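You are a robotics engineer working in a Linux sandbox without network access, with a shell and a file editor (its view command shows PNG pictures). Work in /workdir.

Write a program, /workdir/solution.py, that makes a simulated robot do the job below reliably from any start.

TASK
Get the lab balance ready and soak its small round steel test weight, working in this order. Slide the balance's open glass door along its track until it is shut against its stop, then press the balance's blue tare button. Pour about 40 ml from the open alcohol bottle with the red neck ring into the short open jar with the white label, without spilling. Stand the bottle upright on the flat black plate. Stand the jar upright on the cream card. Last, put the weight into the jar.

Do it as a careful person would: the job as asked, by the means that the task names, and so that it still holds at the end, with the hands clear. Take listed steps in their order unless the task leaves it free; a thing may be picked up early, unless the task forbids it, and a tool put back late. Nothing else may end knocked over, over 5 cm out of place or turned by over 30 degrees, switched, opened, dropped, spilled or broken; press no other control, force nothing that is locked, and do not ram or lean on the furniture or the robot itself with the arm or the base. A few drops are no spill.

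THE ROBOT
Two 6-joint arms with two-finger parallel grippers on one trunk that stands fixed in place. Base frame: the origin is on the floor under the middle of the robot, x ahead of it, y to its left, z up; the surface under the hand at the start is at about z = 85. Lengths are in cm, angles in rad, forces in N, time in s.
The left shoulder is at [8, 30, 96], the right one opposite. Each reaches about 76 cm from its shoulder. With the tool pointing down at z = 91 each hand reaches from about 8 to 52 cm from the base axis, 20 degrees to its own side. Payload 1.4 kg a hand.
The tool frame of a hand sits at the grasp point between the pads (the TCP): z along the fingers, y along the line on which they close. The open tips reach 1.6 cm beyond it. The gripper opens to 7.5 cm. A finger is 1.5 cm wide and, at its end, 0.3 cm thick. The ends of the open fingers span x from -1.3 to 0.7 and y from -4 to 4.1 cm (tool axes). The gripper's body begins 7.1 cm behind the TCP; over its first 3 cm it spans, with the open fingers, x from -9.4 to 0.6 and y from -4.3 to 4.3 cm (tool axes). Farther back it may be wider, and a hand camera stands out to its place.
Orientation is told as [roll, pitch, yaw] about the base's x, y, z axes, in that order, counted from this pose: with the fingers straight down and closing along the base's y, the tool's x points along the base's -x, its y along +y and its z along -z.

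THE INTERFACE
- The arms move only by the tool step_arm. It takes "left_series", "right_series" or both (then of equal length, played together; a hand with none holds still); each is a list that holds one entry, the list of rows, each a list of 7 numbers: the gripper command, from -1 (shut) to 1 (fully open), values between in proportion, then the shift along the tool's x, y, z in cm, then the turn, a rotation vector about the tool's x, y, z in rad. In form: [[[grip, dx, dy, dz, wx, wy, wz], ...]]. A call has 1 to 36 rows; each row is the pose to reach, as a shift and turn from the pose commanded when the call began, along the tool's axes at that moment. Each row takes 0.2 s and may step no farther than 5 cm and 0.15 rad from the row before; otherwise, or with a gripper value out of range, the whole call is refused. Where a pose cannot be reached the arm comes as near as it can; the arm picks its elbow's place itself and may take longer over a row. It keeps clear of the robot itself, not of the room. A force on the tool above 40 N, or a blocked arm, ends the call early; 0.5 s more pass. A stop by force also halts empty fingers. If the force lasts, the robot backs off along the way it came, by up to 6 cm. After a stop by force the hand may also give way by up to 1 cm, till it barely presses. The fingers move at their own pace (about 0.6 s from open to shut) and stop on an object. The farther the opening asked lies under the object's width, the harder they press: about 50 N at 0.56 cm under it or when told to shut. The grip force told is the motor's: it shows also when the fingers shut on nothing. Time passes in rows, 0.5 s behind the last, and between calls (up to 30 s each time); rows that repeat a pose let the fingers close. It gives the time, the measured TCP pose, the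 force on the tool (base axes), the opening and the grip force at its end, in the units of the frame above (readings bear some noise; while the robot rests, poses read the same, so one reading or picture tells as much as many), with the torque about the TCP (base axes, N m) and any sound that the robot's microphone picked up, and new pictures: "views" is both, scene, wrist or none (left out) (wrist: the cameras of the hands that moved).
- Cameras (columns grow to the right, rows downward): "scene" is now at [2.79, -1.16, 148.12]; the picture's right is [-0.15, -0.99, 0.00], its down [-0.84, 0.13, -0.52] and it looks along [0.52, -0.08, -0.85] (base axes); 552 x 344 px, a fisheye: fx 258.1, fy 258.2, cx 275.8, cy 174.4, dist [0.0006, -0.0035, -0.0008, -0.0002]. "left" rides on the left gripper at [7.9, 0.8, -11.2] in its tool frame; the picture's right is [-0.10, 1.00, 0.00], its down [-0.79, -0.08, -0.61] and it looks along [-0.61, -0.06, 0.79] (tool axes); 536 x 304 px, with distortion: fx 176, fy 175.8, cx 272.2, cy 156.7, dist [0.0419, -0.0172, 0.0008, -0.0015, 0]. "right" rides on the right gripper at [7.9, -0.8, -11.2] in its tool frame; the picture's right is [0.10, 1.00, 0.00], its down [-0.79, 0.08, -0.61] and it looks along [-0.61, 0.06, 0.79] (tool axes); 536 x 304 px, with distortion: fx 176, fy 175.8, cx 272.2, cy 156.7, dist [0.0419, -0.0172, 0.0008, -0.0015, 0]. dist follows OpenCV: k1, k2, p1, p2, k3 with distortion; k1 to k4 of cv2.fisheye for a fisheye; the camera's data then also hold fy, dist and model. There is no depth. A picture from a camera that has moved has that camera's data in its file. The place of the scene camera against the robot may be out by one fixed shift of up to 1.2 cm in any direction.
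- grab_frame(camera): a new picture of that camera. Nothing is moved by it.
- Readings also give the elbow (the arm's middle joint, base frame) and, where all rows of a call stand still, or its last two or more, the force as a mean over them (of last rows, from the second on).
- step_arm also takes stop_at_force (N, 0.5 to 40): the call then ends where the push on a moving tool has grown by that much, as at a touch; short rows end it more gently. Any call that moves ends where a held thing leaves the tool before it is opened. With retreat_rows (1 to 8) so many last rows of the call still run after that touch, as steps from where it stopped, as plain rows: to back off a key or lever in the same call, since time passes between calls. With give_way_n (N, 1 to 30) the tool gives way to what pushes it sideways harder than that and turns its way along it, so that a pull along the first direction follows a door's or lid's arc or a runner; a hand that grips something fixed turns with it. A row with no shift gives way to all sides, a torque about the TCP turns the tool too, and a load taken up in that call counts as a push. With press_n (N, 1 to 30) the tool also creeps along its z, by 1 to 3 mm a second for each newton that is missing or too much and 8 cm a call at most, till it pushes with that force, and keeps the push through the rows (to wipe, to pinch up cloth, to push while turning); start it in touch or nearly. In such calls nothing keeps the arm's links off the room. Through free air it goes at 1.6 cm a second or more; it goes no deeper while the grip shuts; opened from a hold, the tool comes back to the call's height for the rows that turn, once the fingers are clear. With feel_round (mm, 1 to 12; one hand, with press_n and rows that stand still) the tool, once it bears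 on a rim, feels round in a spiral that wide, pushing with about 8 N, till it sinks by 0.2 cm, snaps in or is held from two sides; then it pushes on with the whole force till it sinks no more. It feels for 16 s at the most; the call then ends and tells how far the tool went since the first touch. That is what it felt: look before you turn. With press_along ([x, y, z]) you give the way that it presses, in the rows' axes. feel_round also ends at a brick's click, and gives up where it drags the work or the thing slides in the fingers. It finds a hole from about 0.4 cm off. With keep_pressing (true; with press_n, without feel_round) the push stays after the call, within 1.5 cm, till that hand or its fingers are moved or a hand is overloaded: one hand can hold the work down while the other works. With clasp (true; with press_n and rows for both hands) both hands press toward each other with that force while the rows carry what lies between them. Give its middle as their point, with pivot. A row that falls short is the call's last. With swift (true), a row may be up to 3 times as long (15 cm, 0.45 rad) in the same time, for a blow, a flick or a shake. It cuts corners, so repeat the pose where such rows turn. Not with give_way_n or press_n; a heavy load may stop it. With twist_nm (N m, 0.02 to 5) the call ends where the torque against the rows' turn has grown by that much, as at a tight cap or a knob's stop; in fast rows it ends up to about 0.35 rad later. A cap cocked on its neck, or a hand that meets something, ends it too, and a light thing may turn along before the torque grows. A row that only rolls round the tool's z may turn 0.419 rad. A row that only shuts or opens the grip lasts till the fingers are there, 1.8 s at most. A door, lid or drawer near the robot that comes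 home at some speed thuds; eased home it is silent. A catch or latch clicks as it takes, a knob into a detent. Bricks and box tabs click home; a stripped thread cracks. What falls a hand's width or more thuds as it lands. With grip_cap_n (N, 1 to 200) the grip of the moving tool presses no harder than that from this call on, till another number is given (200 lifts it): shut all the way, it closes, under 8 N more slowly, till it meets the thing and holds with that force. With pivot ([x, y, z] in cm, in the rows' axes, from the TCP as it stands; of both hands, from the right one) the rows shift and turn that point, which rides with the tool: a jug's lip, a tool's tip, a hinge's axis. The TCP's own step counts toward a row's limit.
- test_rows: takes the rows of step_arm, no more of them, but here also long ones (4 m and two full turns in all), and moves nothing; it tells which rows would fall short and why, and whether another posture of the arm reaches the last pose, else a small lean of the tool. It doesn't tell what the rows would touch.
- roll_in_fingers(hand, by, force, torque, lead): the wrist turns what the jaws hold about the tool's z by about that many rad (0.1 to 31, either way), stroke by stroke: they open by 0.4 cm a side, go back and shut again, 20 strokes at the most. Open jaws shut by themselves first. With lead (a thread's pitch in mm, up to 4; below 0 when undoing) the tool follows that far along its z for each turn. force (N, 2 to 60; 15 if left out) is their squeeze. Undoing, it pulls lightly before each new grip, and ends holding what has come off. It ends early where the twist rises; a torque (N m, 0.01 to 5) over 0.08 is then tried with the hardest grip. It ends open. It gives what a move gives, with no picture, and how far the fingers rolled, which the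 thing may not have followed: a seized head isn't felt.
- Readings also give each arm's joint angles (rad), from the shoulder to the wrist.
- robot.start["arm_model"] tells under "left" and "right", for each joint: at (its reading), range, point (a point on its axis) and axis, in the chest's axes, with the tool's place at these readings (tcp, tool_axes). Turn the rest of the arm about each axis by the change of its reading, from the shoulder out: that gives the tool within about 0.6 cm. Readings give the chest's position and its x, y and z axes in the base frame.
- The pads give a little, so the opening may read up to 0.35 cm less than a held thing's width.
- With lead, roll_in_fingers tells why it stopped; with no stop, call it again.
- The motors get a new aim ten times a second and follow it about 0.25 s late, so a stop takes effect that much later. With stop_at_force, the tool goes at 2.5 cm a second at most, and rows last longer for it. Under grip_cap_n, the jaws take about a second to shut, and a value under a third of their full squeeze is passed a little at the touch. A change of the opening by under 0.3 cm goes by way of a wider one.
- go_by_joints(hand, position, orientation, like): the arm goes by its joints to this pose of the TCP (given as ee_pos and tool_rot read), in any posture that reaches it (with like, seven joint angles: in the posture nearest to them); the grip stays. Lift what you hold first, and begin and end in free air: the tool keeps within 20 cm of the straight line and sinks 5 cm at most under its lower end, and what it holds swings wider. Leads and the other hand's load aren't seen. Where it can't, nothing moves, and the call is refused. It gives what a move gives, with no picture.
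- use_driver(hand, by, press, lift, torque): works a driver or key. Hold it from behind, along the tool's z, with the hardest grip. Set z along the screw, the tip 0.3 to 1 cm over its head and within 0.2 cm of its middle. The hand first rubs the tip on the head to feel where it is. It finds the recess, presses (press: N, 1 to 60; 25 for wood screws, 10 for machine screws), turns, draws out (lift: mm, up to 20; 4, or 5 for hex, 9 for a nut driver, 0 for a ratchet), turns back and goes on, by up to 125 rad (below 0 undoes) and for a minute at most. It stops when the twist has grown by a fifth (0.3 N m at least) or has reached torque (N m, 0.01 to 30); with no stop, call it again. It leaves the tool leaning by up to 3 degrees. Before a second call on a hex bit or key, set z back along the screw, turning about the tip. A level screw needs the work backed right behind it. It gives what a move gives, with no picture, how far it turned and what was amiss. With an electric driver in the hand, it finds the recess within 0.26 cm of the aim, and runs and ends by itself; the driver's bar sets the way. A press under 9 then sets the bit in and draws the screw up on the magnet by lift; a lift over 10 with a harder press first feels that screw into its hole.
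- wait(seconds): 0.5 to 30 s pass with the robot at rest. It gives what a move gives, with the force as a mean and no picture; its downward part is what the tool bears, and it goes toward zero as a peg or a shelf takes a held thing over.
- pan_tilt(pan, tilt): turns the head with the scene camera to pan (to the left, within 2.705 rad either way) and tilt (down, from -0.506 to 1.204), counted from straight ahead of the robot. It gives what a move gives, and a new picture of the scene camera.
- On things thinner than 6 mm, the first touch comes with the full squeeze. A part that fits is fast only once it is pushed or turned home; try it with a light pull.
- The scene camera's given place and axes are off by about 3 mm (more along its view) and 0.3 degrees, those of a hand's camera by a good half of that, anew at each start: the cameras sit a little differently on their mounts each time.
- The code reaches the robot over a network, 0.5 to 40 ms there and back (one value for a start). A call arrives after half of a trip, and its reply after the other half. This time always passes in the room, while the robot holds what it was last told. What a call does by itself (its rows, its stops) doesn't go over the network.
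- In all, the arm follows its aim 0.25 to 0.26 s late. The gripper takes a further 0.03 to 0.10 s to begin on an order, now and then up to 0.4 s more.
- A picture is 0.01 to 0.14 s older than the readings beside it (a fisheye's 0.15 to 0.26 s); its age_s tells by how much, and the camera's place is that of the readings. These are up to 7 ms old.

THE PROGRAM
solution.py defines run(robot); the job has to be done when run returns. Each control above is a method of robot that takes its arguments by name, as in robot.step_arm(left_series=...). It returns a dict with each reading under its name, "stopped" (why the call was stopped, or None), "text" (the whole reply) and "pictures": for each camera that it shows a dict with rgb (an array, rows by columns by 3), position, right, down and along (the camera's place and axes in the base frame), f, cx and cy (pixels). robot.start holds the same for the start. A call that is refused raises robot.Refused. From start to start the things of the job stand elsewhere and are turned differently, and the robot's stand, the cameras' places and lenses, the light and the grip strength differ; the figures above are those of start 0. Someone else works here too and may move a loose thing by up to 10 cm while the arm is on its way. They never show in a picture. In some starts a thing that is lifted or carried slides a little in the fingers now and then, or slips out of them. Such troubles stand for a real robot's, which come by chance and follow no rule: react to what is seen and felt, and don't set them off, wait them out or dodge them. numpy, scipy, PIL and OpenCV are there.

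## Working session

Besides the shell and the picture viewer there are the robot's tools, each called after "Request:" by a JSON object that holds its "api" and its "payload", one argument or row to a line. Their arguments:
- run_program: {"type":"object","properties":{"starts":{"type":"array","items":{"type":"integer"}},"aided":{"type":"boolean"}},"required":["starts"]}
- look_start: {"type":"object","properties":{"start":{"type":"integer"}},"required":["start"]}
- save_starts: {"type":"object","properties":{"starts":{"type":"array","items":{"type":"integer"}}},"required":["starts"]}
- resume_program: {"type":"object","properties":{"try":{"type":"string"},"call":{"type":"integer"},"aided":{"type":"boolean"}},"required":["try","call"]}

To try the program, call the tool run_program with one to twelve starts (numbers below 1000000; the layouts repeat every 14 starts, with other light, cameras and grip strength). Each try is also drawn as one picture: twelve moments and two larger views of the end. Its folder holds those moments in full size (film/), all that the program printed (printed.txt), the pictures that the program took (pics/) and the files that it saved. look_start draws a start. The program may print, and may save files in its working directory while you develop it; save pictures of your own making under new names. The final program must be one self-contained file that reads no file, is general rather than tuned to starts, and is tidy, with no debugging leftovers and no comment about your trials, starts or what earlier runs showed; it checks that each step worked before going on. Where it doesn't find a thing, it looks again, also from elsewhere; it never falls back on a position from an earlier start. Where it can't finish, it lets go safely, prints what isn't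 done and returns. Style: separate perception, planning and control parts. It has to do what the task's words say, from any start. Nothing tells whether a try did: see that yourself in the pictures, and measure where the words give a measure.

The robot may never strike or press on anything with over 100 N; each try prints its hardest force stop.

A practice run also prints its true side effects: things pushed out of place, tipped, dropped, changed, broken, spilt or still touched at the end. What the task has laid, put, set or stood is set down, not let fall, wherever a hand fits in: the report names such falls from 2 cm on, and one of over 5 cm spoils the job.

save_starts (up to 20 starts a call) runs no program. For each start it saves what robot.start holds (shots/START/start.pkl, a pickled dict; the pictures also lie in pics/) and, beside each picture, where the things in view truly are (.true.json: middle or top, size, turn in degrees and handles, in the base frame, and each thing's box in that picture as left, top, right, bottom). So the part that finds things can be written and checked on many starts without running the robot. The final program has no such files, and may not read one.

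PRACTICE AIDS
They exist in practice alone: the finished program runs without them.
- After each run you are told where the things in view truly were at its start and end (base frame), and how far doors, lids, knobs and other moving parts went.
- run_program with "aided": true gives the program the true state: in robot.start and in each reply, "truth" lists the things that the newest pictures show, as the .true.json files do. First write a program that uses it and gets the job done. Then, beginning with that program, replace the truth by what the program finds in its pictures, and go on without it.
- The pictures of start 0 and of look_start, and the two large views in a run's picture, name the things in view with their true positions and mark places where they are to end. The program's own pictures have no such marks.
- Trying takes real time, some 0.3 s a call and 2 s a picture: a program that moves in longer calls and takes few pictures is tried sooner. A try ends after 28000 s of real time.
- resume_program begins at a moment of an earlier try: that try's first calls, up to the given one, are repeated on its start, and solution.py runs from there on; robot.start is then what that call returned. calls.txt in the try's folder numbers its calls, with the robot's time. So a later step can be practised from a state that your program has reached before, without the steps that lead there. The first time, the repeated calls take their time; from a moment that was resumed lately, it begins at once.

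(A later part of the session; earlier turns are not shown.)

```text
truly, at the end (base frame, cm): lab balance side door middle [64.9, 9.9, 104.2], slid to 0.39 (shut 0.0, open 10.8); lab balance tare button middle [62.4, 22.6, 91.1], slid to -0.0 (shut 0.0, open 0.2); alcohol bottle middle [46.3, -20.4, 91.7], turned 55.0 degrees; nozzle tip jar middle [18.9, 49.7, 96.3], turned -23.0 degrees; black shim plate middle [45.4, -20.8, 85.1], turned -138.0 degrees; lot card middle [45.1, 5.7, 85.0], turned 50.0 degrees; test weight middle [18.9, 50.0, 94.1], turned -57.0 degrees; nozzle tip middle [50.0, -46.0, 86.5], turned -90.0 degrees; nozzle tip middle [50.0, -43.0, 86.5], turned -90.0 degrees; nozzle tip middle [50.0, -40.0, 86.5], turned -90.0 degrees; nozzle tip middle [50.0, -37.0, 86.5], turned -90.0 degrees; pre-inked stamp middle [50.0, 70.0, 88.7], turned -90.0 degrees
truly, parts that move: lab balance side door slides from 0 (shut) to 108 (open) mm: 108 at the start, -0 to 108 on the way, 3.9 at the end; white print button slides from 0 (shut) to 4 (open) mm: -0 at the start, -0 to -0 on the way, -0 at the end; printer power switch turns from 0 (shut) to 90 (open) degrees: 90 at the start, 90 to 90 on the way, 90 at the end; lab balance tare button slides from 0 (shut) to 2 (open) mm: -0 at the start, -0 to 0.8 on the way, -0 at the end; curing box drawer slides from 0 (shut) to 160 (open) mm: 0 at the start, 0 to 0 on the way, 0 at the end
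t 101.2
  back 65 [0.07 0.18 0.01]
   true-read [ 1.02 -0.83 -0.5 ] tilt 64 65.14 open 5.97 t 109.2
  back 35 [-0.09  0.02  0.08]
   true-read [ 0.74 -0.75  0.  ] tilt 34 35.11 open 5.97 t 111.4
  back 0 [-0.01  0.01 -0.15]
   true-read [ 0.48 -0.15  0.45] tilt 2 0.54 open 5.97 t 113.8
  travel True to plate [0.14 0.2  0.21] [ 0.43 -0.57  0.27] n 52 zmax 94.55
   true-read [ 0.85  0.73 -0.44] tilt 0 0.06 open 5.97 t 125.7
   true-read [ 0.92  0.77 -0.34] tilt 1 1.09 open 5.97 t 128.8
  down [-0.13 -0.25  0.34] [85.3, 98.2]
  MOVED bottle [ 45.4 -20.8  85.3] [ 46.3 -20.4  85.3] released plate
  hand moved [0.09 0.07 0.1 ] [ 0.04 -0.05  0.16]
PICK jar left 5.0 -17.68 58.0
  travel True to jar [-0.05 -0.1   0.1 ] [ 0.01 -0.35 -0.74] n 34 zmax 92.9
  left 0.14
  MOVED jar [45.5 17.4 85. ] [45.7 17.7 85. ] jar shut
  opening 5.38 hand moved [ 0.1  -0.09  0.06] [-0.17 -0.13 -0.08] 0
  lifted [ 0.32 -0.06  0.34] [-0.01 -0.72  0.11]
   true-read [ 0.19  0.31 -0.11] tilt 0 0.24 open 5.38 t 146.7
  travel True to card [ 0.01 -0.23  0.15] [-0.51 -0.09  0.  ] n 15 zmax 92.09
   true-read [ 0.22  0.51 -0.16] tilt 0 0.11 open 5.38 t 150.1
   true-read [ 0.3   0.77 -0.09] tilt 1 1.43 open 5.38 t 153.2
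  down [ 0.19 -0.26  0.2 ] [85.0, 94.0]
  MOVED jar [45.1  5.7 85. ] [45.7  6.1 85. ] released card
  hand moved [0.05 0.   0.09] [-0.01 -0.13 -0.02]
PICK weight left 5.0 10.81 30.0
  travel True to weight [-0.29  0.09 -0.23] [ 0.5   0.3  -0.41] n 25 zmax 93.31
  left 0.23
  opening 2.28 hand moved [0.13 0.07 0.09] [-0.07  0.1   0.09] 0
  lifted [-0.05 -0.04  0.08] [ 0.17  0.44 -0.09]
   true-read [ 0.07 -0.19 -0.08] tilt 0 0.47 open 2.28 t 173.3
  travel True to dip [-0.05 -0.2   0.11] [-0.33  0.33  0.07] n 37 zmax 101.35
   true-read [ 0.02  0.74 -0.36] tilt 1 0.06 open 2.28 t 181.8
  dip 1.2 [-0.14 -0.01 -0.12] [93.7, 97.3]
   true-read [ 0.05  0.7  -0.38] tilt 1 0.4 open 2.28 t 184.1
  dip 3.5 [ 0.11 -0.25  0.15] [91.7, 95.3]
   true-read [ 0.06  0.78 -0.36] tilt 1 0.69 open 2.28 t 186.6
  MOVED jar [45.7  6.1 85. ] [45.6  6.7 85. ] dip6
  dip 5.5 [ 0.22 -0.18  0.31] [89.9, 93.6]
   true-read [ 0.04  0.61 -0.32] tilt 1 1.09 open 2.28 t 189.1
  MOVED jar [45.6  6.7 85. ] [45.   7.1 85.2] dropped
  hand moved [-0.4   0.34  0.3 ]
  MOVED jar [45.   7.1 85.2] [45.2  6.9 89.3] out
  MOVED weight [45.4  7.1 85.6] [45.6  6.9 89.7] out
  travel True park [-0.06 -0.23  0.27] [-0.03  0.02 -0.3 ] n 52 zmax 101.0
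  MOVED jar [45.2  6.9 89.3] [18.9 49.7 91.7] end
calls 180 cpu 12.2

start 4: the program ran to its end; ended at 195 s after 182 calls; force stops 0; side effects: spilled 48 ml or g; something was spilt; picture: runs/009_start4/film.png
truly, at the start (base frame, cm): lab balance side door middle [75.1, 5.9, 104.2], slid to 10.8 (shut 0.0, open 10.8); alcohol bottle middle [63.8, -10.8, 91.4], turned -30.0 degrees; nozzle tip jar middle [50.5, 32.3, 89.4], turned -52.0 degrees; black shim plate middle [56.5, -4.2, 85.1], turned -155.0 degrees; lot card middle [50.4, 7.2, 85.0], turned 175.0 degrees; nozzle tip middle [55.0, -32.0, 86.5], turned -90.0 degrees; nozzle tip middle [55.0, -35.0, 86.5], turned -90.0 degrees; nozzle tip middle [55.0, -38.0, 86.5], turned -90.0 degrees; nozzle tip middle [55.0, -41.0, 86.5], turned -90.0 degrees; lab beaker middle [61.0, -20.0, 89.7], turned -90.0 degrees; sponge middle [66.0, -36.0, 86.6]; lid middle [80.0, -20.0, 85.8], turned -90.0 degrees; degreaser spray bottle middle [82.0, -42.0, 96.2], turned 110.0 degrees
truly, at the end (base frame, cm): lab balance side door middle [70.1, 14.6, 104.2], slid to 0.73 (shut 0.0, open 10.8); lab balance tare button middle [67.4, 27.6, 91.1], slid to -0.0 (shut 0.0, open 0.2); alcohol bottle middle [57.1, -4.3, 91.7], turned -18.0 degrees; nozzle tip jar middle [50.3, 8.3, 89.4], turned -71.0 degrees; black shim plate middle [56.5, -4.2, 85.1], turned -155.0 degrees; lot card middle [50.0, 7.6, 85.0], turned 178.0 degrees; test weight middle [49.6, 8.5, 87.2], turned -119.0 degrees; nozzle tip middle [55.0, -41.0, 86.5], turned -90.0 degrees; nozzle tip middle [55.0, -38.0, 86.5], turned -90.0 degrees; nozzle tip middle [55.0, -35.0, 86.5], turned -90.0 degrees
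truly, parts that move: lab balance side door slides from 0 (shut) to 108 (open) mm: 108 at the start, -0 to 108 on the way, 7.3 at the end; white print button slides from 0 (shut) to 4 (open) mm: -0 at the start, -0 to -0 on the way, -0 at the end; printer power switch turns from 0 (shut) to 90 (open) degrees: 90 at the start, 90 to 90 on the way, 90 at the end; curing box drawer slides from 0 (shut) to 160 (open) mm: 0 at the start, 0 to 0 on the way, 0 at the end; lab balance tare button slides from 0 (shut) to 2 (open) mm: -0 at the start, -0 to 2 on the way, -0 at the end
01.0
  tilt 84 [-0.17  0.13  0.2 ] [-0.17  0.13  0.2 ] [ 0.14  0.21 -0.35]
   true-read [1.78 0.88 0.08] tilt 86 84.04 open 5.99 t 102.3
  back 65 [ 0.05 -0.14  0.05]
   true-read [1.68 1.01 0.26] tilt 68 65.2 open 5.97 t 110.2
  back 35 [0.06 0.05 0.03]
   true-read [1.34 0.72 0.56] tilt 37 34.57 open 5.97 t 112.4
  back 0 [-0.04  0.   -0.11]
   true-read [1.11 0.25 0.71] tilt 2 0.41 open 5.97 t 114.7
  travel True to plate [-0.04 -0.07  0.22] [-0.08 -0.64  0.06] n 27 zmax 94.77
   true-read [1.03 0.27 0.38] tilt 2 0.65 open 5.97 t 120.0
   true-read [0.95 0.19 0.45] tilt 2 0.0 open 5.97 t 122.9
  down [-0.25 -0.19 -0.35] [85.2, 98.3]
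  MOVED bottle [56.5 -4.2 85.3] [57.1 -4.3 85.3] released plate
  hand moved [-0.02 -0.02 -0.03] [0. 0. 0.]
PICK jar left 5.0 2.97 58.0
  travel True to jar [-0.28  0.12 -0.1 ] [0.2  0.2  0.46] n 36 zmax 97.0
  left 0.12
  opening 5.48 hand moved [ 0.18 -0.05  0.16] [ 0.06  0.   -0.07] 2
  lifted [0.27 0.   0.6 ] [ 0.08 -0.97 -0.29]
   true-read [ 0.05 -0.07 -0.  ] tilt 2 0.23 open 5.48 t 141.9
  travel True to card [ 0.05 -0.07  0.33] [-0.42 -0.43  0.15] n 25 zmax 91.97
   true-read [ 0.08  0.51 -0.18] tilt 1 0.4 open 5.48 t 147.9
   true-read [ 0.06  0.58 -0.14] tilt 2 1.61 open 5.45 t 151.0
  down [ 0.23 -0.27  0.25] [85.0, 94.0]
  MOVED jar [50.4  7.2 85. ] [50.8  7.3 85. ] released card
  hand moved [-0.39  0.16 -0.78] [ 0.66  1.27 -0.11]
PICK weight left 5.0 15.41 30.0
  travel True to weight [-0.28 -0.1  -0.29] [-0.23 -0.09  0.03] n 27 zmax 93.31
  left 0.1
  MOVED weight [47.  41.3 85. ] [47.3 41.2 85. ] weight shut
  opening 1.41 hand moved [0.03 0.13 0.18] [0.35 0.04 0.08] 4
  lifted [-0.06  0.02 -0.13] [ 0.02  0.3  -0.06]
   true-read [ 0.33 -0.32  0.03] tilt 4 0.3 open 1.41 t 168.2
  travel True to dip [-0.04 -0.21 -0.31] [-0.13  0.52  0.15] n 39 zmax 101.56
   true-read [ 0.18  0.28 -0.2 ] tilt 3 0.0 open 1.41 t 177.4
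  dip 1.2 [-0.13 -0.13  0.04] [93.9, 97.7]
   true-read [ 0.22  0.34 -0.24] tilt 4 0.25 open 1.41 t 179.5
  dip 3.5 [-0.12 -0.03  0.09] [91.7, 95.5]
   true-read [ 0.22  0.33 -0.19] tilt 3 0.06 open 1.41 t 182.0
  MOVED jar [50.8  7.3 85. ] [50.7  7.6 84.9] dip6
  dip 5.5 [-0.19  0.06 -0.45] [89.2, 93.0]
   true-read [ 0.2   0.32 -0.15] tilt 3 0.52 open 1.41 t 184.4
  MOVED jar [50.7  7.6 84.9] [50.3  8.3 85. ] dropped
  MOVED card [50.4  7.2 85. ] [50.   7.6 85. ] dropped
  hand moved [-0.13  0.04  0.84]
  travel True park [ 0.06 -0.43  0.08] [-0.04 -0.21 -0.12] n 55 zmax 101.0
calls 182 cpu 11.1

start 5: the program ran to its end; ended at 205 s after 175 calls; force stops 0; side effects: tip jar is still touched; picture: runs/009_start5/film.png
truly, at the start (base frame, cm): lab balance side door middle [75.1, -4.1, 104.2], slid to 10.8 (shut 0.0, open 10.8); lab balance tare button middle [67.4, 17.6, 91.1], slid to -0.0 (shut 0.0, open 0.2); alcohol bottle middle [66.3, -16.6, 91.4], turned 157.0 degrees; nozzle tip jar middle [53.7, 11.8, 89.4], turned 158.0 degrees; black shim plate middle [56.2, -20.2, 85.1], turned 154.0 degrees; lot card middle [55.0, 2.0, 85.0], turned -90.0 degrees; test weight middle [49.4, 26.0, 86.8], turned 64.0 degrees; lab beaker middle [61.0, -30.0, 89.7], turned -90.0 degrees; nozzle tip middle [55.0, -48.0, 86.5], turned -90.0 degrees; nozzle tip middle [55.0, -51.0, 86.5], turned -90.0 degrees; sponge middle [66.0, -46.0, 86.6]; curing box cord middle [75.8, 39.4, 85.8]; pre-inked stamp middle [55.0, 65.0, 88.7], turned -90.0 degrees; lid middle [80.0, -30.0, 85.8], turned -90.0 degrees; curing box plug middle [80.8, 35.0, 90.2], turned -90.0 degrees; balance pan middle [78.6, 10.2, 94.3], turned -150.0 degrees
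truly, at the end (base frame, cm): lab balance side door middle [69.7, 5.2, 104.2], slid to 0.0 (shut 0.0, open 10.8); lab balance tare button middle [67.4, 17.6, 91.1], slid to -0.0 (shut 0.0, open 0.2); alcohol bottle middle [56.7, -20.3, 91.7], turned 166.0 degrees; nozzle tip jar middle [18.8, 48.4, 95.0], turned -114.0 degrees; black shim plate middle [56.2, -20.2, 85.1], turned 154.0 degrees; lot card middle [55.0, 2.0, 85.0], turned -90.0 degrees; nozzle tip middle [55.0, -51.0, 86.5], turned -90.0 degrees; nozzle tip middle [55.0, -48.0, 86.5], turned -90.0 degrees; nozzle tip middle [55.0, -45.0, 86.5], turned -90.0 degrees; nozzle tip middle [55.0, -42.0, 86.5], turned -90.0 degrees; pre-inked stamp middle [55.0, 65.0, 88.7], turned -90.0 degrees
truly, parts that move: lab balance side door slides from 0 (shut) to 108 (open) mm: 108 at the start, -0 to 108 on the way, 0 at the end; lab balance tare button slides from 0 (shut) to 2 (open) mm: -0 at the start, -0 to -0 on the way, -0 at the end; printer power switch turns from 0 (shut) to 90 (open) degrees: 90 at the start, 90 to 90 on the way, 90 at the end; white print button slides from 0 (shut) to 4 (open) mm: -0 at the start, -0 to -0 on the way, -0 at the end; curing box drawer slides from 0 (shut) to 160 (open) mm: 0 at the start, 0 to 0 on the way, 0 at the end
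 110.0
  back 65 [-0.04  0.02 -0.59]
   true-read [ 0.77 -0.71 -1.11] tilt 62 65.17 open 6.09 t 117.9
  back 35 [0.   0.13 0.84]
   true-read [ 0.47 -0.75 -0.56] tilt 31 34.99 open 6.09 t 120.0
  back 0 [-0.04 -0.01 -0.04]
   true-read [ 0.21 -0.57 -0.06] tilt 4 0.35 open 6.09 t 122.3
  travel True to plate [-0.06 -0.13 -0.16] [-0.07  0.22 -0.08] n 38 zmax 94.78
   true-read [0.07 0.13 0.06] tilt 2 0.23 open 6.09 t 130.8
   true-read [0.12 0.14 0.15] tilt 2 1.04 open 6.09 t 133.7
  down [ 0.16 -0.04 -0.05] [85.2, 98.3]
  MOVED bottle [ 56.2 -20.2  85.3] [ 56.7 -20.3  85.3] released plate
  hand moved [-0.01 -0.02  0.  ] [-0.15 -0.09  0.09]
  travel True park [-0.01  0.17  0.1 ] [-0.09 -0.46 -0.14] n 42 zmax 101.0
PICK jar left 5.0 -20.98 58.0
  travel True to jar [-0.    0.13 -0.25] [0.17 0.26 0.11] n 46 zmax 101.27
  left 0.08
  MOVED jar [54.  11.6 85. ] [54.2 12.3 85. ] jar shut
  opening 5.48 hand moved [0.01 0.02 0.03] [-0.03  0.01  0.07] 0
  lifted [ 0.29 -0.05  0.41] [-0.24 -0.89  0.03]
   true-read [ 0.18  0.69 -0.13] tilt 0 0.36 open 5.48 t 155.7
  travel True to card [0.05 0.02 0.38] [ 0.03 -0.55  0.14] n 13 zmax 91.8
   true-read [ 0.22  0.71 -0.07] tilt 0 0.19 open 5.48 t 158.9
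   true-read [ 0.23  0.77 -0.01] tilt 1 1.15 open 5.48 t 162.0
  down [0.26 0.03 0.11] [85.0, 93.9]
  MOVED jar [55.  2. 85.] [55.6  2.8 85. ] released card
  hand moved [-0.04  0.04 -0.57] [0.18 0.43 0.02]
PICK weight left 4.8 -5.28 38.0
  travel True to weight [-0.06 -0.07 -0.22] [-0.23  0.44 -0.2 ] n 23 zmax 92.88
  left 0.08
  opening 2.24 hand moved [0.19 0.02 0.11] [-0.13 -0.39  0.04] 1
  lifted [-0.02  0.05 -0.1 ] [0.22 0.38 0.14]
   true-read [ 0.04  0.13 -0.1 ] tilt 1 0.44 open 2.24 t 177.0
  travel True to dip [-0.08 -0.   -0.62] [ 0.31  0.75 -0.2 ] n 30 zmax 101.38
   true-read [ 0.02  0.77 -0.18] tilt 0 0.69 open 2.24 t 186.0
  dip 1.2 [0.05 0.03 0.52] [94.5, 98.2]
   true-read [ 0.12  0.79 -0.13] tilt 1 0.69 open 2.24 t 188.3
  dip 3.5 [ 0.25 -0.02  0.37] [92.2, 95.8]
   true-read [ 0.11  0.74 -0.08] tilt 1 0.93 open 2.24 t 191.1
  MOVED jar [55.6  2.9 85. ] [55.9  2.9 84.9] dip6
  dip 5.5 [ 0.5  -0.27  0.89] [90.7, 94.4]
   true-read [ 0.12  0.63 -0.01] tilt 2 2.13 open 2.25 t 194.1
  hand moved [-0.36  0.19  0.2 ]
  MOVED jar [55.8  2.9 84.8] [55.9  3.  88.8] out
  MOVED weight [55.8  3.9 85.4] [55.9  4.  89.3] out
  travel True park [-0.23 -0.26 -0.35] [-0.55  0.61 -0.45] n 58 zmax 101.0
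  MOVED jar [55.9  3.  88.8] [18.8 48.4 90. ] end
calls 175 cpu 9.6

start 6: the program ran to its end; ended at 199 s after 173 calls; force stops 0; side effects: spilled 26 ml or g; tip jar is still touched; something was spilt; picture: runs/009_start6/film.png
truly, at the start (base frame, cm): lab balance side door middle [75.1, -4.1, 104.2], slid to 10.8 (shut 0.0, open 10.8); lab balance tare button middle [67.4, 17.6, 91.1], slid to -0.0 (shut 0.0, open 0.2); alcohol bottle middle [60.1, -12.3, 91.4], turned -18.0 degrees; nozzle tip jar middle [53.1, 12.0, 89.4], turned 67.0 degrees; black shim plate middle [56.8, -17.3, 85.1], turned 157.0 degrees; lot card middle [49.4, 1.6, 85.0], turned 78.0 degrees; test weight middle [55.4, 29.5, 86.8], turned -42.0 degrees; lab beaker middle [61.0, -30.0, 89.7], turned -90.0 degrees; nozzle tip middle [55.0, -48.0, 86.5], turned -90.0 degrees; nozzle tip middle [55.0, -51.0, 86.5], turned -90.0 degrees; sponge middle [66.0, -46.0, 86.6]; curing box cord middle [75.8, 39.4, 85.8]; pre-inked stamp middle [55.0, 65.0, 88.7], turned -90.0 degrees; lid middle [80.0, -30.0, 85.8], turned -90.0 degrees; curing box plug middle [80.8, 35.0, 90.2], turned -90.0 degrees; balance pan middle [78.6, 10.2, 94.3], turned -150.0 degrees
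truly, at the end (base frame, cm): lab balance side door middle [69.7, 5.2, 104.2], slid to 0.01 (shut 0.0, open 10.8); lab balance tare button middle [67.4, 17.6, 91.1], slid to -0.0 (shut 0.0, open 0.2); alcohol bottle middle [57.8, -16.7, 91.7], turned -16.0 degrees; nozzle tip jar middle [17.6, 49.3, 95.8], turned 148.0 degrees; black shim plate middle [56.8, -17.3, 85.1], turned 157.0 degrees; lot card middle [49.4, 1.6, 85.0], turned 78.0 degrees; test weight middle [17.6, 49.7, 93.6], turned 18.0 degrees; nozzle tip middle [55.0, -51.0, 86.5], turned -90.0 degrees; nozzle tip middle [55.0, -48.0, 86.5], turned -90.0 degrees; nozzle tip middle [55.0, -45.0, 86.5], turned -90.0 degrees; nozzle tip middle [55.0, -42.0, 86.5], turned -90.0 degrees; pre-inked stamp middle [55.0, 65.0, 88.7], turned -90.0 degrees
truly, parts that move: lab balance side door slides from 0 (shut) to 108 (open) mm: 108 at the start, -0 to 108 on the way, 0.1 at the end; lab balance tare button slides from 0 (shut) to 2 (open) mm: -0 at the start, -0 to 1.2 on the way, -0 at the end; printer power switch turns from 0 (shut) to 90 (open) degrees: 90 at the start, 90 to 90 on the way, 90 at the end; white print button slides from 0 (shut) to 4 (open) mm: -0 at the start, -0 to -0 on the way, -0 at the end; curing box drawer slides from 0 (shut) to 160 (open) mm: 0 at the start, 0 to 0 on the way, 0 at the end; purple start button slides from 0 (shut) to 4 (open) mm: -0 at the start, -0 to -0 on the way, -0 at the end; curing time dial turns from 0 (shut) to 180 (open) degrees: 0 at the start, 0 to 0 on the way, 0 at the end
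true-read [ 0.11 -1.46  0.65] tilt 84 83.63 open 5.93 t 103.0
  back 65 [ 0.04  0.2  -0.04]
   true-read [-0.08 -1.37  0.65] tilt 66 65.24 open 5.93 t 110.8
  back 35 [ 0.01 -0.08  0.11]
   true-read [-0.15 -0.76  0.48] tilt 35 34.76 open 5.93 t 113.0
  back 0 [-0.04 -0.02 -0.12]
   true-read [ 0.34 -0.06  0.22] tilt 2 0.25 open 5.93 t 115.3
  travel True to plate [-0.11 -0.08  0.39] [-0.1  -0.46 -0.24] n 43 zmax 94.29
   true-read [0.16 0.26 0.07] tilt 0 0.18 open 5.93 t 125.4
   true-read [0.09 0.32 0.16] tilt 1 0.69 open 5.93 t 128.3
  down [ 0.2  -0.01 -0.16] [85.3, 98.2]
  MOVED bottle [ 56.8 -17.3  85.3] [ 57.8 -16.7  85.3] released plate
  hand moved [-0.05 -0.03 -0.1 ] [ 0.04  0.04 -0.06]
PICK jar left 5.0 -20.91 58.0
  travel True to jar [ 0.09 -0.04 -0.01] [-0.03 -0.34 -0.6 ] n 30 zmax 92.58
  left 0.12
  opening 5.4 hand moved [ 0.   -0.01 -0.1 ] [-0.04  0.14  0.08] 0
  lifted [ 0.17 -0.22  0.5 ] [-0.52 -0.78 -0.17]
   true-read [ 0.11  0.18 -0.01] tilt 0 0.32 open 5.4 t 145.7
  travel True to card [-0.13 -0.    0.08] [-0.24  0.02 -0.19] n 15 zmax 91.88
   true-read [ 0.33  0.6  -0.08] tilt 0 0.24 open 5.4 t 148.2
   true-read [0.16 0.28 0.02] tilt 1 1.32 open 5.4 t 151.4
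  down [ 0.33 -0.08  0.08] [85.0, 94.0]
  MOVED jar [49.4  1.6 85. ] [50.   1.8 85. ] released card
  hand moved [-0.15  0.06 -0.31] [ 0.37  0.58 -0.06]
PICK weight left 5.0 -0.57 30.0
  travel True to weight [-0.09  0.17 -0.12] [ 0.25  0.32 -0.15] n 23 zmax 93.31
  left 0.11
  opening 2.28 hand moved [0.   0.09 0.  ] [-0.1  -0.06  0.06] 1
  lifted [-0.07 -0.08  0.05] [ 0.    0.23 -0.11]
   true-read [-0.02 -0.16 -0.05] tilt 1 0.23 open 2.28 t 167.8
  travel True to dip [-0.1  -0.14 -0.53] [ 0.17  0.44 -0.63] n 34 zmax 101.38
   true-read [ 0.18  0.38 -0.1 ] tilt 2 1.05 open 2.28 t 176.8
  dip 1.2 [-0.04  0.21 -0.21] [93.8, 97.5]
   true-read [ 0.24  0.37 -0.19] tilt 2 0.42 open 2.28 t 178.3
  dip 3.5 [-0.1   0.07  0.07] [91.9, 95.6]
   true-read [ 0.31  0.43 -0.07] tilt 2 0.25 open 2.28 t 180.9
  MOVED jar [50.   1.8 85. ] [50.   2.3 85. ] dip6
  dip 5.5 [ 0.14 -0.02  0.11] [90.0, 93.6]
   true-read [ 0.33  0.43 -0.02] tilt 2 0.69 open 2.27 t 183.3
  MOVED jar [50.   2.3 85. ] [49.6  2.6 85. ] dropped
  hand moved [-0.35  0.17  0.09]
  MOVED jar [49.6  2.6 85. ] [49.7  2.6 89.4] out
  MOVED weight [50.   2.5 85.4] [50.1  2.5 89.8] out
  travel True park [-0.49 -0.23 -0.16] [-0.4   0.53 -0.45] n 60 zmax 101.0
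  MOVED jar [49.7  2.6 89.4] [17.6 49.3 91.3] end
calls 173 cpu 11.6

start 7: the program ran to its end; ended at 232 s after 189 calls; force stops 0; side effects: spilled 18 ml or g; something was spilt; picture: runs/009_start7/film.png
truly, at the start (base frame, cm): lab balance side door middle [75.1, -14.1, 104.2], slid to 10.8 (shut 0.0, open 10.8); lab balance tare button middle [67.4, 7.6, 91.1], slid to -0.0 (shut 0.0, open 0.2); alcohol bottle middle [59.5, -27.9, 91.4], turned 87.0 degrees; nozzle tip jar middle [48.1, 3.0, 89.4], turned -170.0 degrees; black shim plate middle [50.1, -29.6, 85.1], turned 47.0 degrees; lot card middle [51.3, -14.5, 85.0], turned -106.0 degrees; test weight middle [51.2, 16.9, 86.8], turned 105.0 degrees; lab beaker middle [61.0, -40.0, 89.7], turned -90.0 degrees; nozzle tip middle [55.0, -52.0, 86.5], turned -90.0 degrees; nozzle tip middle [55.0, -55.0, 86.5], turned -90.0 degrees; pre-inked stamp middle [55.0, 55.0, 88.7], turned -90.0 degrees; nozzle tip middle [55.0, -58.0, 86.5], turned -90.0 degrees; nozzle tip middle [55.0, -61.0, 86.5], turned -90.0 degrees; curing box cord middle [75.8, 29.4, 85.8]; sponge middle [66.0, -56.0, 86.6]; curing box plug middle [80.8, 25.0, 90.2], turned -90.0 degrees
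truly, at the end (base frame, cm): lab balance side door middle [69.8, -4.9, 104.2], slid to 0.2 (shut 0.0, open 10.8); alcohol bottle middle [50.1, -29.5, 91.7], turned 82.0 degrees; nozzle tip jar middle [54.4, -15.3, 89.4], turned 146.0 degrees; black shim plate middle [50.1, -29.6, 85.1], turned 47.0 degrees; lot card middle [52.0, -15.4, 85.0], turned -109.0 degrees; nozzle tip middle [55.0, -52.0, 86.5], turned -90.0 degrees; pre-inked stamp middle [55.0, 55.0, 88.7], turned -90.0 degrees
truly, parts that move: lab balance side door slides from 0 (shut) to 108 (open) mm: 108 at the start, -0 to 108 on the way, 2 at the end; lab balance tare button slides from 0 (shut) to 2 (open) mm: -0 at the start, -0 to 0.1 on the way, -0 at the end; printer power switch turns from 0 (shut) to 90 (open) degrees: 90 at the start, 90 to 90 on the way, 90 at the end; white print button slides from 0 (shut) to 4 (open) mm: -0 at the start, -0 to -0 on the way, -0 at the end; curing box drawer slides from 0 (shut) to 160 (open) mm: 0 at the start, 0 to 0 on the way, 0 at the end
 5.92 t 130.8
  down [ 0.04  0.1  -0.07] [85.2, 98.3]
  hand moved [0.03 0.   0.05] [ 0.04 -0.11 -0.01]
  travel True park [-0.06  0.03 -0.24] [0.48 0.4  0.3 ] n 32 zmax 101.0
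PICK jar left 5.0 -32.69 58.0
  travel True to jar [-0.32 -0.05 -0.51] [0.   0.69 0.48] n 52 zmax 101.13
  left 0.11
  MOVED jar [48.1  3.  85. ] [48.4  3.6 85. ] jar shut
  opening 5.33 hand moved [0.03 0.02 0.02] [-0.12  0.21  0.23] 0
  lifted [ 0.26 -0.08  0.38] [-0.31 -0.61  0.15]
   true-read [ 0.28  0.61 -0.12] tilt 1 0.29 open 5.33 t 154.8
  travel True to card [-0.01 -0.38  0.84] [-0.62 -0.92 -0.38] n 17 zmax 91.8
   true-read [ 0.49  0.69 -0.16] tilt 1 0.42 open 5.33 t 159.9
   true-read [ 0.53  0.69 -0.09] tilt 2 1.66 open 5.33 t 163.1
  down [ 0.26 -0.28  0.2 ] [85.0, 94.0]
  MOVED jar [ 51.3 -14.5  85. ] [ 52.3 -14.2  85. ] released card
  hand moved [ 0.09 -0.06  0.22] [-0.32 -0.33  0.11]
PICK weight left 3.8 -16.18 50.0
  travel True to weight [-0.5   0.86 -1.48] [ 0.35 -0.    0.24] n 32 zmax 97.0
  left 1.56
  MOVED weight [51.2 16.9 85. ] [51.3 17.2 85. ] weight shut
  opening 2.29 hand moved [-0.01 -0.04  0.01] [ 0.   -0.   -0.11] 0
  lifted [-0.66  0.21 -1.37] [0.16 0.55 0.11]
   true-read [0.13 0.35 0.02] tilt 1 0.37 open 2.29 t 190.5
  travel True to dip [-0.83  0.02 -1.55] [-0.13 -0.03 -0.21] n 35 zmax 99.86
  MOVED jar [ 52.2 -14.1  85. ] [ 52.5 -14.   84.8] above jar
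solution.py:814: RuntimeWarning: invalid value encountered in arccos
  say('   true-read', np.array(t['centre']) - c, 'tilt', t['tilt'], np.arccos((arm.pose.R @ h.axis)[2]) / DEG, 'open', arm.opening, 't', self.link.readings['time'])
   true-read [ 0.49  0.58 -0.12] tilt 3 nan open 2.28 t 202.9
  travel True to dip [-0.41  0.58 -1.73] [ 0.24 -0.23  0.3 ] n 9 zmax 98.05
   true-read [ 0.55  0.63 -0.1 ] tilt 3 0.07 open 2.28 t 208.7
  dip 1.2 [-0.01  0.2  -0.47] [93.4, 97.1]
   true-read [ 0.49  0.63 -0.08] tilt 2 1.83 open 2.28 t 210.9
  MOVED jar [ 52.7 -14.2  84.9] [ 53.3 -14.   84.7] dip4
  dip 3.5 [ 1.16 -0.07  1.68] [93.5, 97.1]
   true-read [ 0.74  0.91 -0.05] tilt 1 5.89 open 2.28 t 214.1
  MOVED jar [ 53.3 -14.   84.7] [ 53.1 -14.3  84.9] dip6
  dip 5.5 [ 0.79 -1.35  3.24] [93.1, 96.8]
   true-read [ 0.83  0.86 -0.08] tilt 2 8.32 open 2.28 t 218.7
  MOVED jar [ 53.1 -14.3  84.9] [ 54.3 -15.3  85. ] dropped
  MOVED card [ 51.2 -14.4  85. ] [ 52.  -15.4  85. ] dropped
  hand moved [ 0.26 -0.22  0.58]
  travel True park [-1.52  0.12 -0.84] [-1.01  1.41 -0.05] n 82 zmax 101.0
calls 189 cpu 10.4

start 8: the program ran to its end; ended at 198 s after 174 calls; force stops 0; side effects: none; picture: runs/009_start8/film.png
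truly, at the start (base frame, cm): lab balance side door middle [75.1, 0.9, 104.2], slid to 10.8 (shut 0.0, open 10.8); alcohol bottle middle [65.8, -11.1, 91.4], turned -122.0 degrees; nozzle tip jar middle [53.9, 18.6, 89.4], turned -47.0 degrees; black shim plate middle [50.7, -13.8, 85.1], turned -32.0 degrees; lot card middle [50.1, 7.3, 85.0], turned -157.0 degrees; lab beaker middle [61.0, -25.0, 89.7], turned -90.0 degrees; nozzle tip middle [55.0, -46.0, 86.5], turned -90.0 degrees; sponge middle [66.0, -41.0, 86.6]; curing box cord middle [75.8, 44.4, 85.8]; lid middle [80.0, -25.0, 85.8], turned -90.0 degrees; curing box plug middle [80.8, 40.0, 90.2], turned -90.0 degrees; balance pan middle [78.6, 15.2, 94.3], turned -150.0 degrees; pre-inked stamp middle [55.0, 70.0, 88.7], turned -90.0 degrees; lab balance middle [77.3, 17.5, 100.5], turned -150.0 degrees
truly, at the end (base frame, cm): lab balance side door middle [69.7, 10.2, 104.2], slid to 0.0 (shut 0.0, open 10.8); lab balance tare button middle [67.4, 22.6, 91.1], slid to -0.0 (shut 0.0, open 0.2); alcohol bottle middle [50.6, -14.0, 91.7], turned -132.0 degrees; nozzle tip jar middle [50.1, 6.6, 89.4], turned -64.0 degrees; black shim plate middle [50.7, -13.8, 85.1], turned -32.0 degrees; lot card middle [50.0, 7.2, 84.8], turned -157.0 degrees; nozzle tip middle [55.0, -46.0, 86.5], turned -90.0 degrees; nozzle tip middle [55.0, -43.0, 86.5], turned -90.0 degrees; nozzle tip middle [55.0, -40.0, 86.5], turned -90.0 degrees; nozzle tip middle [55.0, -37.0, 86.5], turned -90.0 degrees; pre-inked stamp middle [55.0, 70.0, 88.7], turned -90.0 degrees
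truly, parts that move: lab balance side door slides from 0 (shut) to 108 (open) mm: 108 at the start, -0 to 108 on the way, 0 at the end; white print button slides from 0 (shut) to 4 (open) mm: -0 at the start, -0 to -0 on the way, -0 at the end; printer power switch turns from 0 (shut) to 90 (open) degrees: 90 at the start, 90 to 90 on the way, 90 at the end; lab balance tare button slides from 0 (shut) to 2 (open) mm: -0 at the start, -0 to 2 on the way, -0 at the end; curing box drawer slides from 0 (shut) to 160 (open) mm: 0 at the start, 0 to 0 on the way, 0 at the end
0.06] tilt 77 77.97 open 6.09 t 98.9
  tilt 84 [ 0.04 -0.03  0.05] [ 0.04 -0.03  0.05] [ 0.6   0.17 -0.06]
   true-read [-0.06  0.05 -0.1 ] tilt 84 84.6 open 6.1 t 100.2
  back 65 [0.13 0.05 0.  ]
   true-read [-0.06 -0.22  0.01] tilt 65 64.89 open 6.11 t 108.2
  back 35 [-0.09  0.03 -0.01]
   true-read [-0.16 -0.11  0.09] tilt 35 34.8 open 6.11 t 110.3
  back 0 [-0.04  0.11 -0.27]
   true-read [-0.16 -0.1   0.37] tilt 0 0.63 open 6.11 t 112.7
  travel True to plate [-0.42 -0.32  0.05] [-0.    0.16  0.04] n 48 zmax 96.05
   true-read [-0.3  -0.28 -0.01] tilt 0 0.5 open 6.11 t 123.6
   true-read [-0.11 -0.12  0.05] tilt 1 0.59 open 6.11 t 126.7
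  down [-0.1  -0.06 -0.05] [85.3, 98.1]
  hand moved [0.06 0.04 0.05] [-0.08 -0.08  0.06]
PICK jar left 5.0 -13.38 58.0
  travel True to jar [0.1  0.12 0.08] [ 0.54 -0.23  0.21] n 30 zmax 94.56
  left 0.07
  opening 5.5 hand moved [-0.01 -0.04  0.02] [-0.03  0.01  0.07] 0
  lifted [ 0.11 -0.1   0.28] [-0.06 -0.4   0.05]
   true-read [-0.06 -0.19 -0.03] tilt 0 0.06 open 5.5 t 145.3
  travel True to card [ 0.03 -0.1   0.03] [-0.25  0.26 -0.38] n 16 zmax 91.76
   true-read [-0.03  0.   -0.03] tilt 0 0.36 open 5.5 t 148.0
   true-read [-0.04 -0.17  0.04] tilt 1 1.03 open 5.5 t 151.2
  down [ 0.23 -0.03  0.06] [85.0, 93.9]
  MOVED jar [50.1  7.3 85. ] [50.4  7.  85. ] released card
  hand moved [-0.12  0.1  -0.37] [ 0.21  0.47 -0.05]
PICK weight left 5.0 12.19 30.0
  travel True to weight [-0.23 -0.09 -0.22] [-0.17  0.29  0.25] n 25 zmax 93.31
  MOVED weight [46.8 38.8 85. ] [51.3 34.6 85. ] weight near
PICK weight left 5.0 5.81 30.0
  travel True to weight [ 0.02 -0.07  0.21] [ 0.   -0.02  0.09] n 9 zmax 93.31
  left 0.12
  opening 1.35 hand moved [-0.09 -0.13 -0.11] [-0.18  0.33 -0.08] 0
  lifted [0.01 0.02 0.21] [-0.2  -0.02  0.  ]
   true-read [-0.03  0.04 -0.11] tilt 0 0.2 open 1.35 t 172.4
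  travel True to dip [-0.05  0.03 -0.42] [ 0.41  0.24 -0.07] n 33 zmax 101.25
   true-read [ 0.09 -0.12 -0.12] tilt 1 0.12 open 1.35 t 180.4
  dip 1.2 [-0.18 -0.02  0.11] [94.1, 97.7]
   true-read [ 0.1  -0.08 -0.21] tilt 1 0.3 open 1.35 t 182.8
  dip 3.5 [-0.2   0.03 -0.37] [91.3, 95.0]
   true-read [ 0.03 -0.14 -0.22] tilt 1 0.57 open 1.35 t 185.5
  dip 5.5 [-0.06 -0.03 -0.06] [89.6, 93.3]
   true-read [ 0.07 -0.06 -0.14] tilt 1 0.1 open 1.35 t 187.8
  MOVED jar [50.4  7.  85. ] [50.1  6.6 85. ] dropped
  hand moved [-0.07  0.05  0.85]
  travel True park [-0.15  0.02  0.07] [ 0.02 -0.01  0.79] n 55 zmax 101.0
calls 174 cpu 10.8

start 9: the program ran to its end; ended at 192 s after 166 calls; force stops 0; side effects: none; picture: runs/009_start9/film.png
truly, at the start (base frame, cm): lab balance side door middle [70.1, 0.9, 104.2], slid to 10.8 (shut 0.0, open 10.8); alcohol bottle middle [60.2, -9.1, 91.4], turned -13.0 degrees; nozzle tip jar middle [50.3, 20.7, 89.4], turned 7.0 degrees; black shim plate middle [58.7, -3.0, 85.1], turned -155.0 degrees; lot card middle [45.7, 9.3, 85.0], turned -4.0 degrees; test weight middle [50.8, 32.0, 86.8], turned -88.0 degrees; nozzle tip middle [50.0, -43.0, 86.5], turned -90.0 degrees; lab beaker middle [56.0, -25.0, 89.7], turned -90.0 degrees; nozzle tip middle [50.0, -46.0, 86.5], turned -90.0 degrees; sponge middle [61.0, -41.0, 86.6]; curing box cord middle [70.8, 44.4, 85.8]; lid middle [75.0, -25.0, 85.8], turned -90.0 degrees; curing box plug middle [75.8, 40.0, 90.2], turned -90.0 degrees; balance pan middle [73.6, 15.2, 94.3], turned -150.0 degrees; lab balance middle [72.3, 17.5, 100.5], turned -150.0 degrees; degreaser spray bottle middle [77.0, -47.0, 96.2], turned 110.0 degrees
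truly, at the end (base frame, cm): lab balance side door middle [64.7, 10.2, 104.2], slid to 0.0 (shut 0.0, open 10.8); lab balance tare button middle [62.4, 22.6, 91.1], slid to -0.0 (shut 0.0, open 0.2); alcohol bottle middle [58.7, -3.3, 91.7], turned -11.0 degrees; nozzle tip jar middle [46.0, 8.9, 89.4], turned -9.0 degrees; black shim plate middle [58.7, -3.0, 85.1], turned -155.0 degrees; lot card middle [45.7, 9.3, 85.0], turned -4.0 degrees; test weight middle [45.2, 9.3, 87.2], turned -119.0 degrees; nozzle tip middle [50.0, -46.0, 86.5], turned -90.0 degrees; nozzle tip middle [50.0, -43.0, 86.5], turned -90.0 degrees; nozzle tip middle [50.0, -40.0, 86.5], turned -90.0 degrees; nozzle tip middle [50.0, -37.0, 86.5], turned -90.0 degrees; pre-inked stamp middle [50.0, 70.0, 88.7], turned -90.0 degrees
truly, parts that move: lab balance side door slides from 0 (shut) to 108 (open) mm: 108 at the start, -0 to 108 on the way, 0 at the end; white print button slides from 0 (shut) to 4 (open) mm: -0 at the start, -0 to -0 on the way, -0 at the end; printer power switch turns from 0 (shut) to 90 (open) degrees: 90 at the start, 90 to 90 on the way, 90 at the end; lab balance tare button slides from 0 (shut) to 2 (open) mm: -0 at the start, -0 to 1.2 on the way, -0 at the end; curing box drawer slides from 0 (shut) to 160 (open) mm: 0 at the start, 0 to 0 on the way, 0 at the end; purple start button slides from 0 (shut) to 4 (open) mm: -0 at the start, -0 to -0 on the way, -0 at the end
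05 -0.03  0.08] [ 0.05 -0.03  0.08] [ 0.14 -0.22  0.08]
   true-read [ 0.41 -0.48 -0.28] tilt 69 72.0 open 6.01 t 100.4
  tilt 78 [-0.03  0.03 -0.  ] [-0.03  0.03 -0.  ] [-0.05  0.25 -0.1 ]
   true-read [ 0.39 -0.35 -0.48] tilt 76 78.09 open 6.01 t 101.8
  tilt 84 [ 0.03 -0.02  0.03] [ 0.03 -0.02  0.03] [-0.22 -0.07 -0.28]
   true-read [ 0.4  -0.36 -0.55] tilt 81 83.78 open 6.01 t 103.1
  back 65 [-0.01  0.14 -0.04]
   true-read [ 0.45 -0.7  -0.25] tilt 63 65.14 open 5.98 t 111.0
  back 35 [-0.01  0.05 -0.08]
   true-read [ 0.27 -0.6   0.26] tilt 32 34.85 open 5.98 t 113.2
  back 0 [-0.16  0.04 -0.43]
   true-read [ 0.16 -0.3   0.73] tilt 3 0.63 open 5.98 t 115.6
  travel True to plate [ 0.17  0.25 -0.  ] [-0.22  0.   -0.25] n 40 zmax 94.82
   true-read [ 0.06 -0.02  0.24] tilt 2 0.12 open 5.98 t 125.3
   true-read [ 0.03 -0.08  0.36] tilt 2 0.41 open 5.98 t 128.5
  down [ 0.06 -0.01 -0.26] [85.2, 98.3]
  hand moved [ 0.03  0.05 -0.02] [-0.03  0.02 -0.11]
PICK jar left 5.0 -11.86 58.0
  travel True to jar [ 0.04  0.13 -0.04] [-0.11  0.22  0.04] n 28 zmax 97.0
  left 0.12
  opening 5.33 hand moved [ 0.14 -0.03  0.13] [0.02 0.11 0.  ] 3
  lifted [ 0.34 -0.04  0.46] [-0.16 -0.79 -0.  ]
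   true-read [-0.   -0.08  0.05] tilt 3 0.46 open 5.33 t 145.5
  travel True to card [-0.21 -0.02 -0.01] [-0.03  0.34 -0.55] n 16 zmax 91.96
   true-read [ 0.02  0.12 -0.09] tilt 3 0.34 open 5.33 t 148.2
   true-read [-0.1  -0.04 -0.03] tilt 2 1.32 open 5.33 t 151.3
  down [ 0.3  -0.05  0.14] [85.0, 94.0]
  MOVED jar [45.7  9.3 85. ] [45.9  8.9 85. ] released card
  hand moved [-0.15  0.06 -0.48] [0.38 0.84 0.02]
PICK weight left 5.0 2.56 30.0
  travel True to weight [-0.02  0.16 -0.14] [ 0.35 -0.01  0.34] n 24 zmax 93.31
  left 0.15
  opening 1.37 hand moved [ 0.01  0.05 -0.12] [ 0.01 -0.23 -0.11] 1
  lifted [-0.02  0.01 -0.04] [-0.02  0.4  -0.  ]
   true-read [ 0.04 -0.05 -0.06] tilt 1 0.4 open 1.37 t 168.2
  travel True to dip [0.   0.01 0.08] [ 0.01 -0.2  -0.02] n 30 zmax 101.33
   true-read [-0.21  0.09 -0.28] tilt 2 0.2 open 1.37 t 174.1
  dip 1.2 [-0.02  0.    0.14] [94.1, 97.8]
   true-read [-0.19  0.1  -0.24] tilt 2 0.29 open 1.37 t 175.7
  dip 3.5 [-0.13  0.01 -0.13] [91.6, 95.2]
   true-read [-0.25  0.09 -0.17] tilt 2 0.45 open 1.37 t 178.4
  dip 5.5 [-0.01  0.09 -0.09] [89.6, 93.3]
   true-read [-0.28  0.   -0.21] tilt 2 0.29 open 1.37 t 180.9
  hand moved [-0.14  0.15  0.78]
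  travel True park [-0.19  0.04  0.08] [0.57 0.37 0.14] n 51 zmax 101.0
calls 166 cpu 12.2

start 11: the program ran to its end; ended at 216 s after 182 calls; force stops 2, the hardest at 47 N; side effects: none; picture: runs/009_start11/film.png
truly, at the start (base frame, cm): lab balance side door middle [75.1, 5.9, 104.2], slid to 10.8 (shut 0.0, open 10.8); alcohol bottle middle [66.1, -10.3, 91.4], turned 131.0 degrees; nozzle tip jar middle [51.0, 25.3, 89.4], turned 151.0 degrees; black shim plate middle [49.0, -12.5, 85.1], turned -36.0 degrees; lot card middle [52.2, 9.5, 85.0], turned 175.0 degrees; test weight middle [50.8, 46.0, 86.8], turned 51.0 degrees; nozzle tip middle [55.0, -32.0, 86.5], turned -90.0 degrees; nozzle tip middle [55.0, -35.0, 86.5], turned -90.0 degrees; nozzle tip middle [55.0, -38.0, 86.5], turned -90.0 degrees; nozzle tip middle [55.0, -41.0, 86.5], turned -90.0 degrees; lab beaker middle [61.0, -20.0, 89.7], turned -90.0 degrees; sponge middle [66.0, -36.0, 86.6]; lid middle [80.0, -20.0, 85.8], turned -90.0 degrees; degreaser spray bottle middle [82.0, -42.0, 96.2], turned 110.0 degrees
truly, at the end (base frame, cm): lab balance side door middle [70.1, 14.6, 104.2], slid to 0.76 (shut 0.0, open 10.8); lab balance tare button middle [67.4, 27.6, 91.1], slid to -0.0 (shut 0.0, open 0.2); alcohol bottle middle [50.9, -13.2, 91.7], turned 118.0 degrees; nozzle tip jar middle [52.6, 9.8, 89.4], turned 130.0 degrees; black shim plate middle [49.0, -12.5, 85.1], turned -36.0 degrees; lot card middle [52.2, 9.5, 85.0], turned 175.0 degrees; test weight middle [67.8, 53.7, 86.2], turned 56.0 degrees; nozzle tip middle [55.0, -41.0, 86.5], turned -90.0 degrees; nozzle tip middle [55.0, -38.0, 86.5], turned -90.0 degrees; nozzle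 tip middle [55.0, -35.0, 86.5], turned -90.0 degrees; nozzle tip middle [55.0, -32.0, 86.5], turned -90.0 degrees
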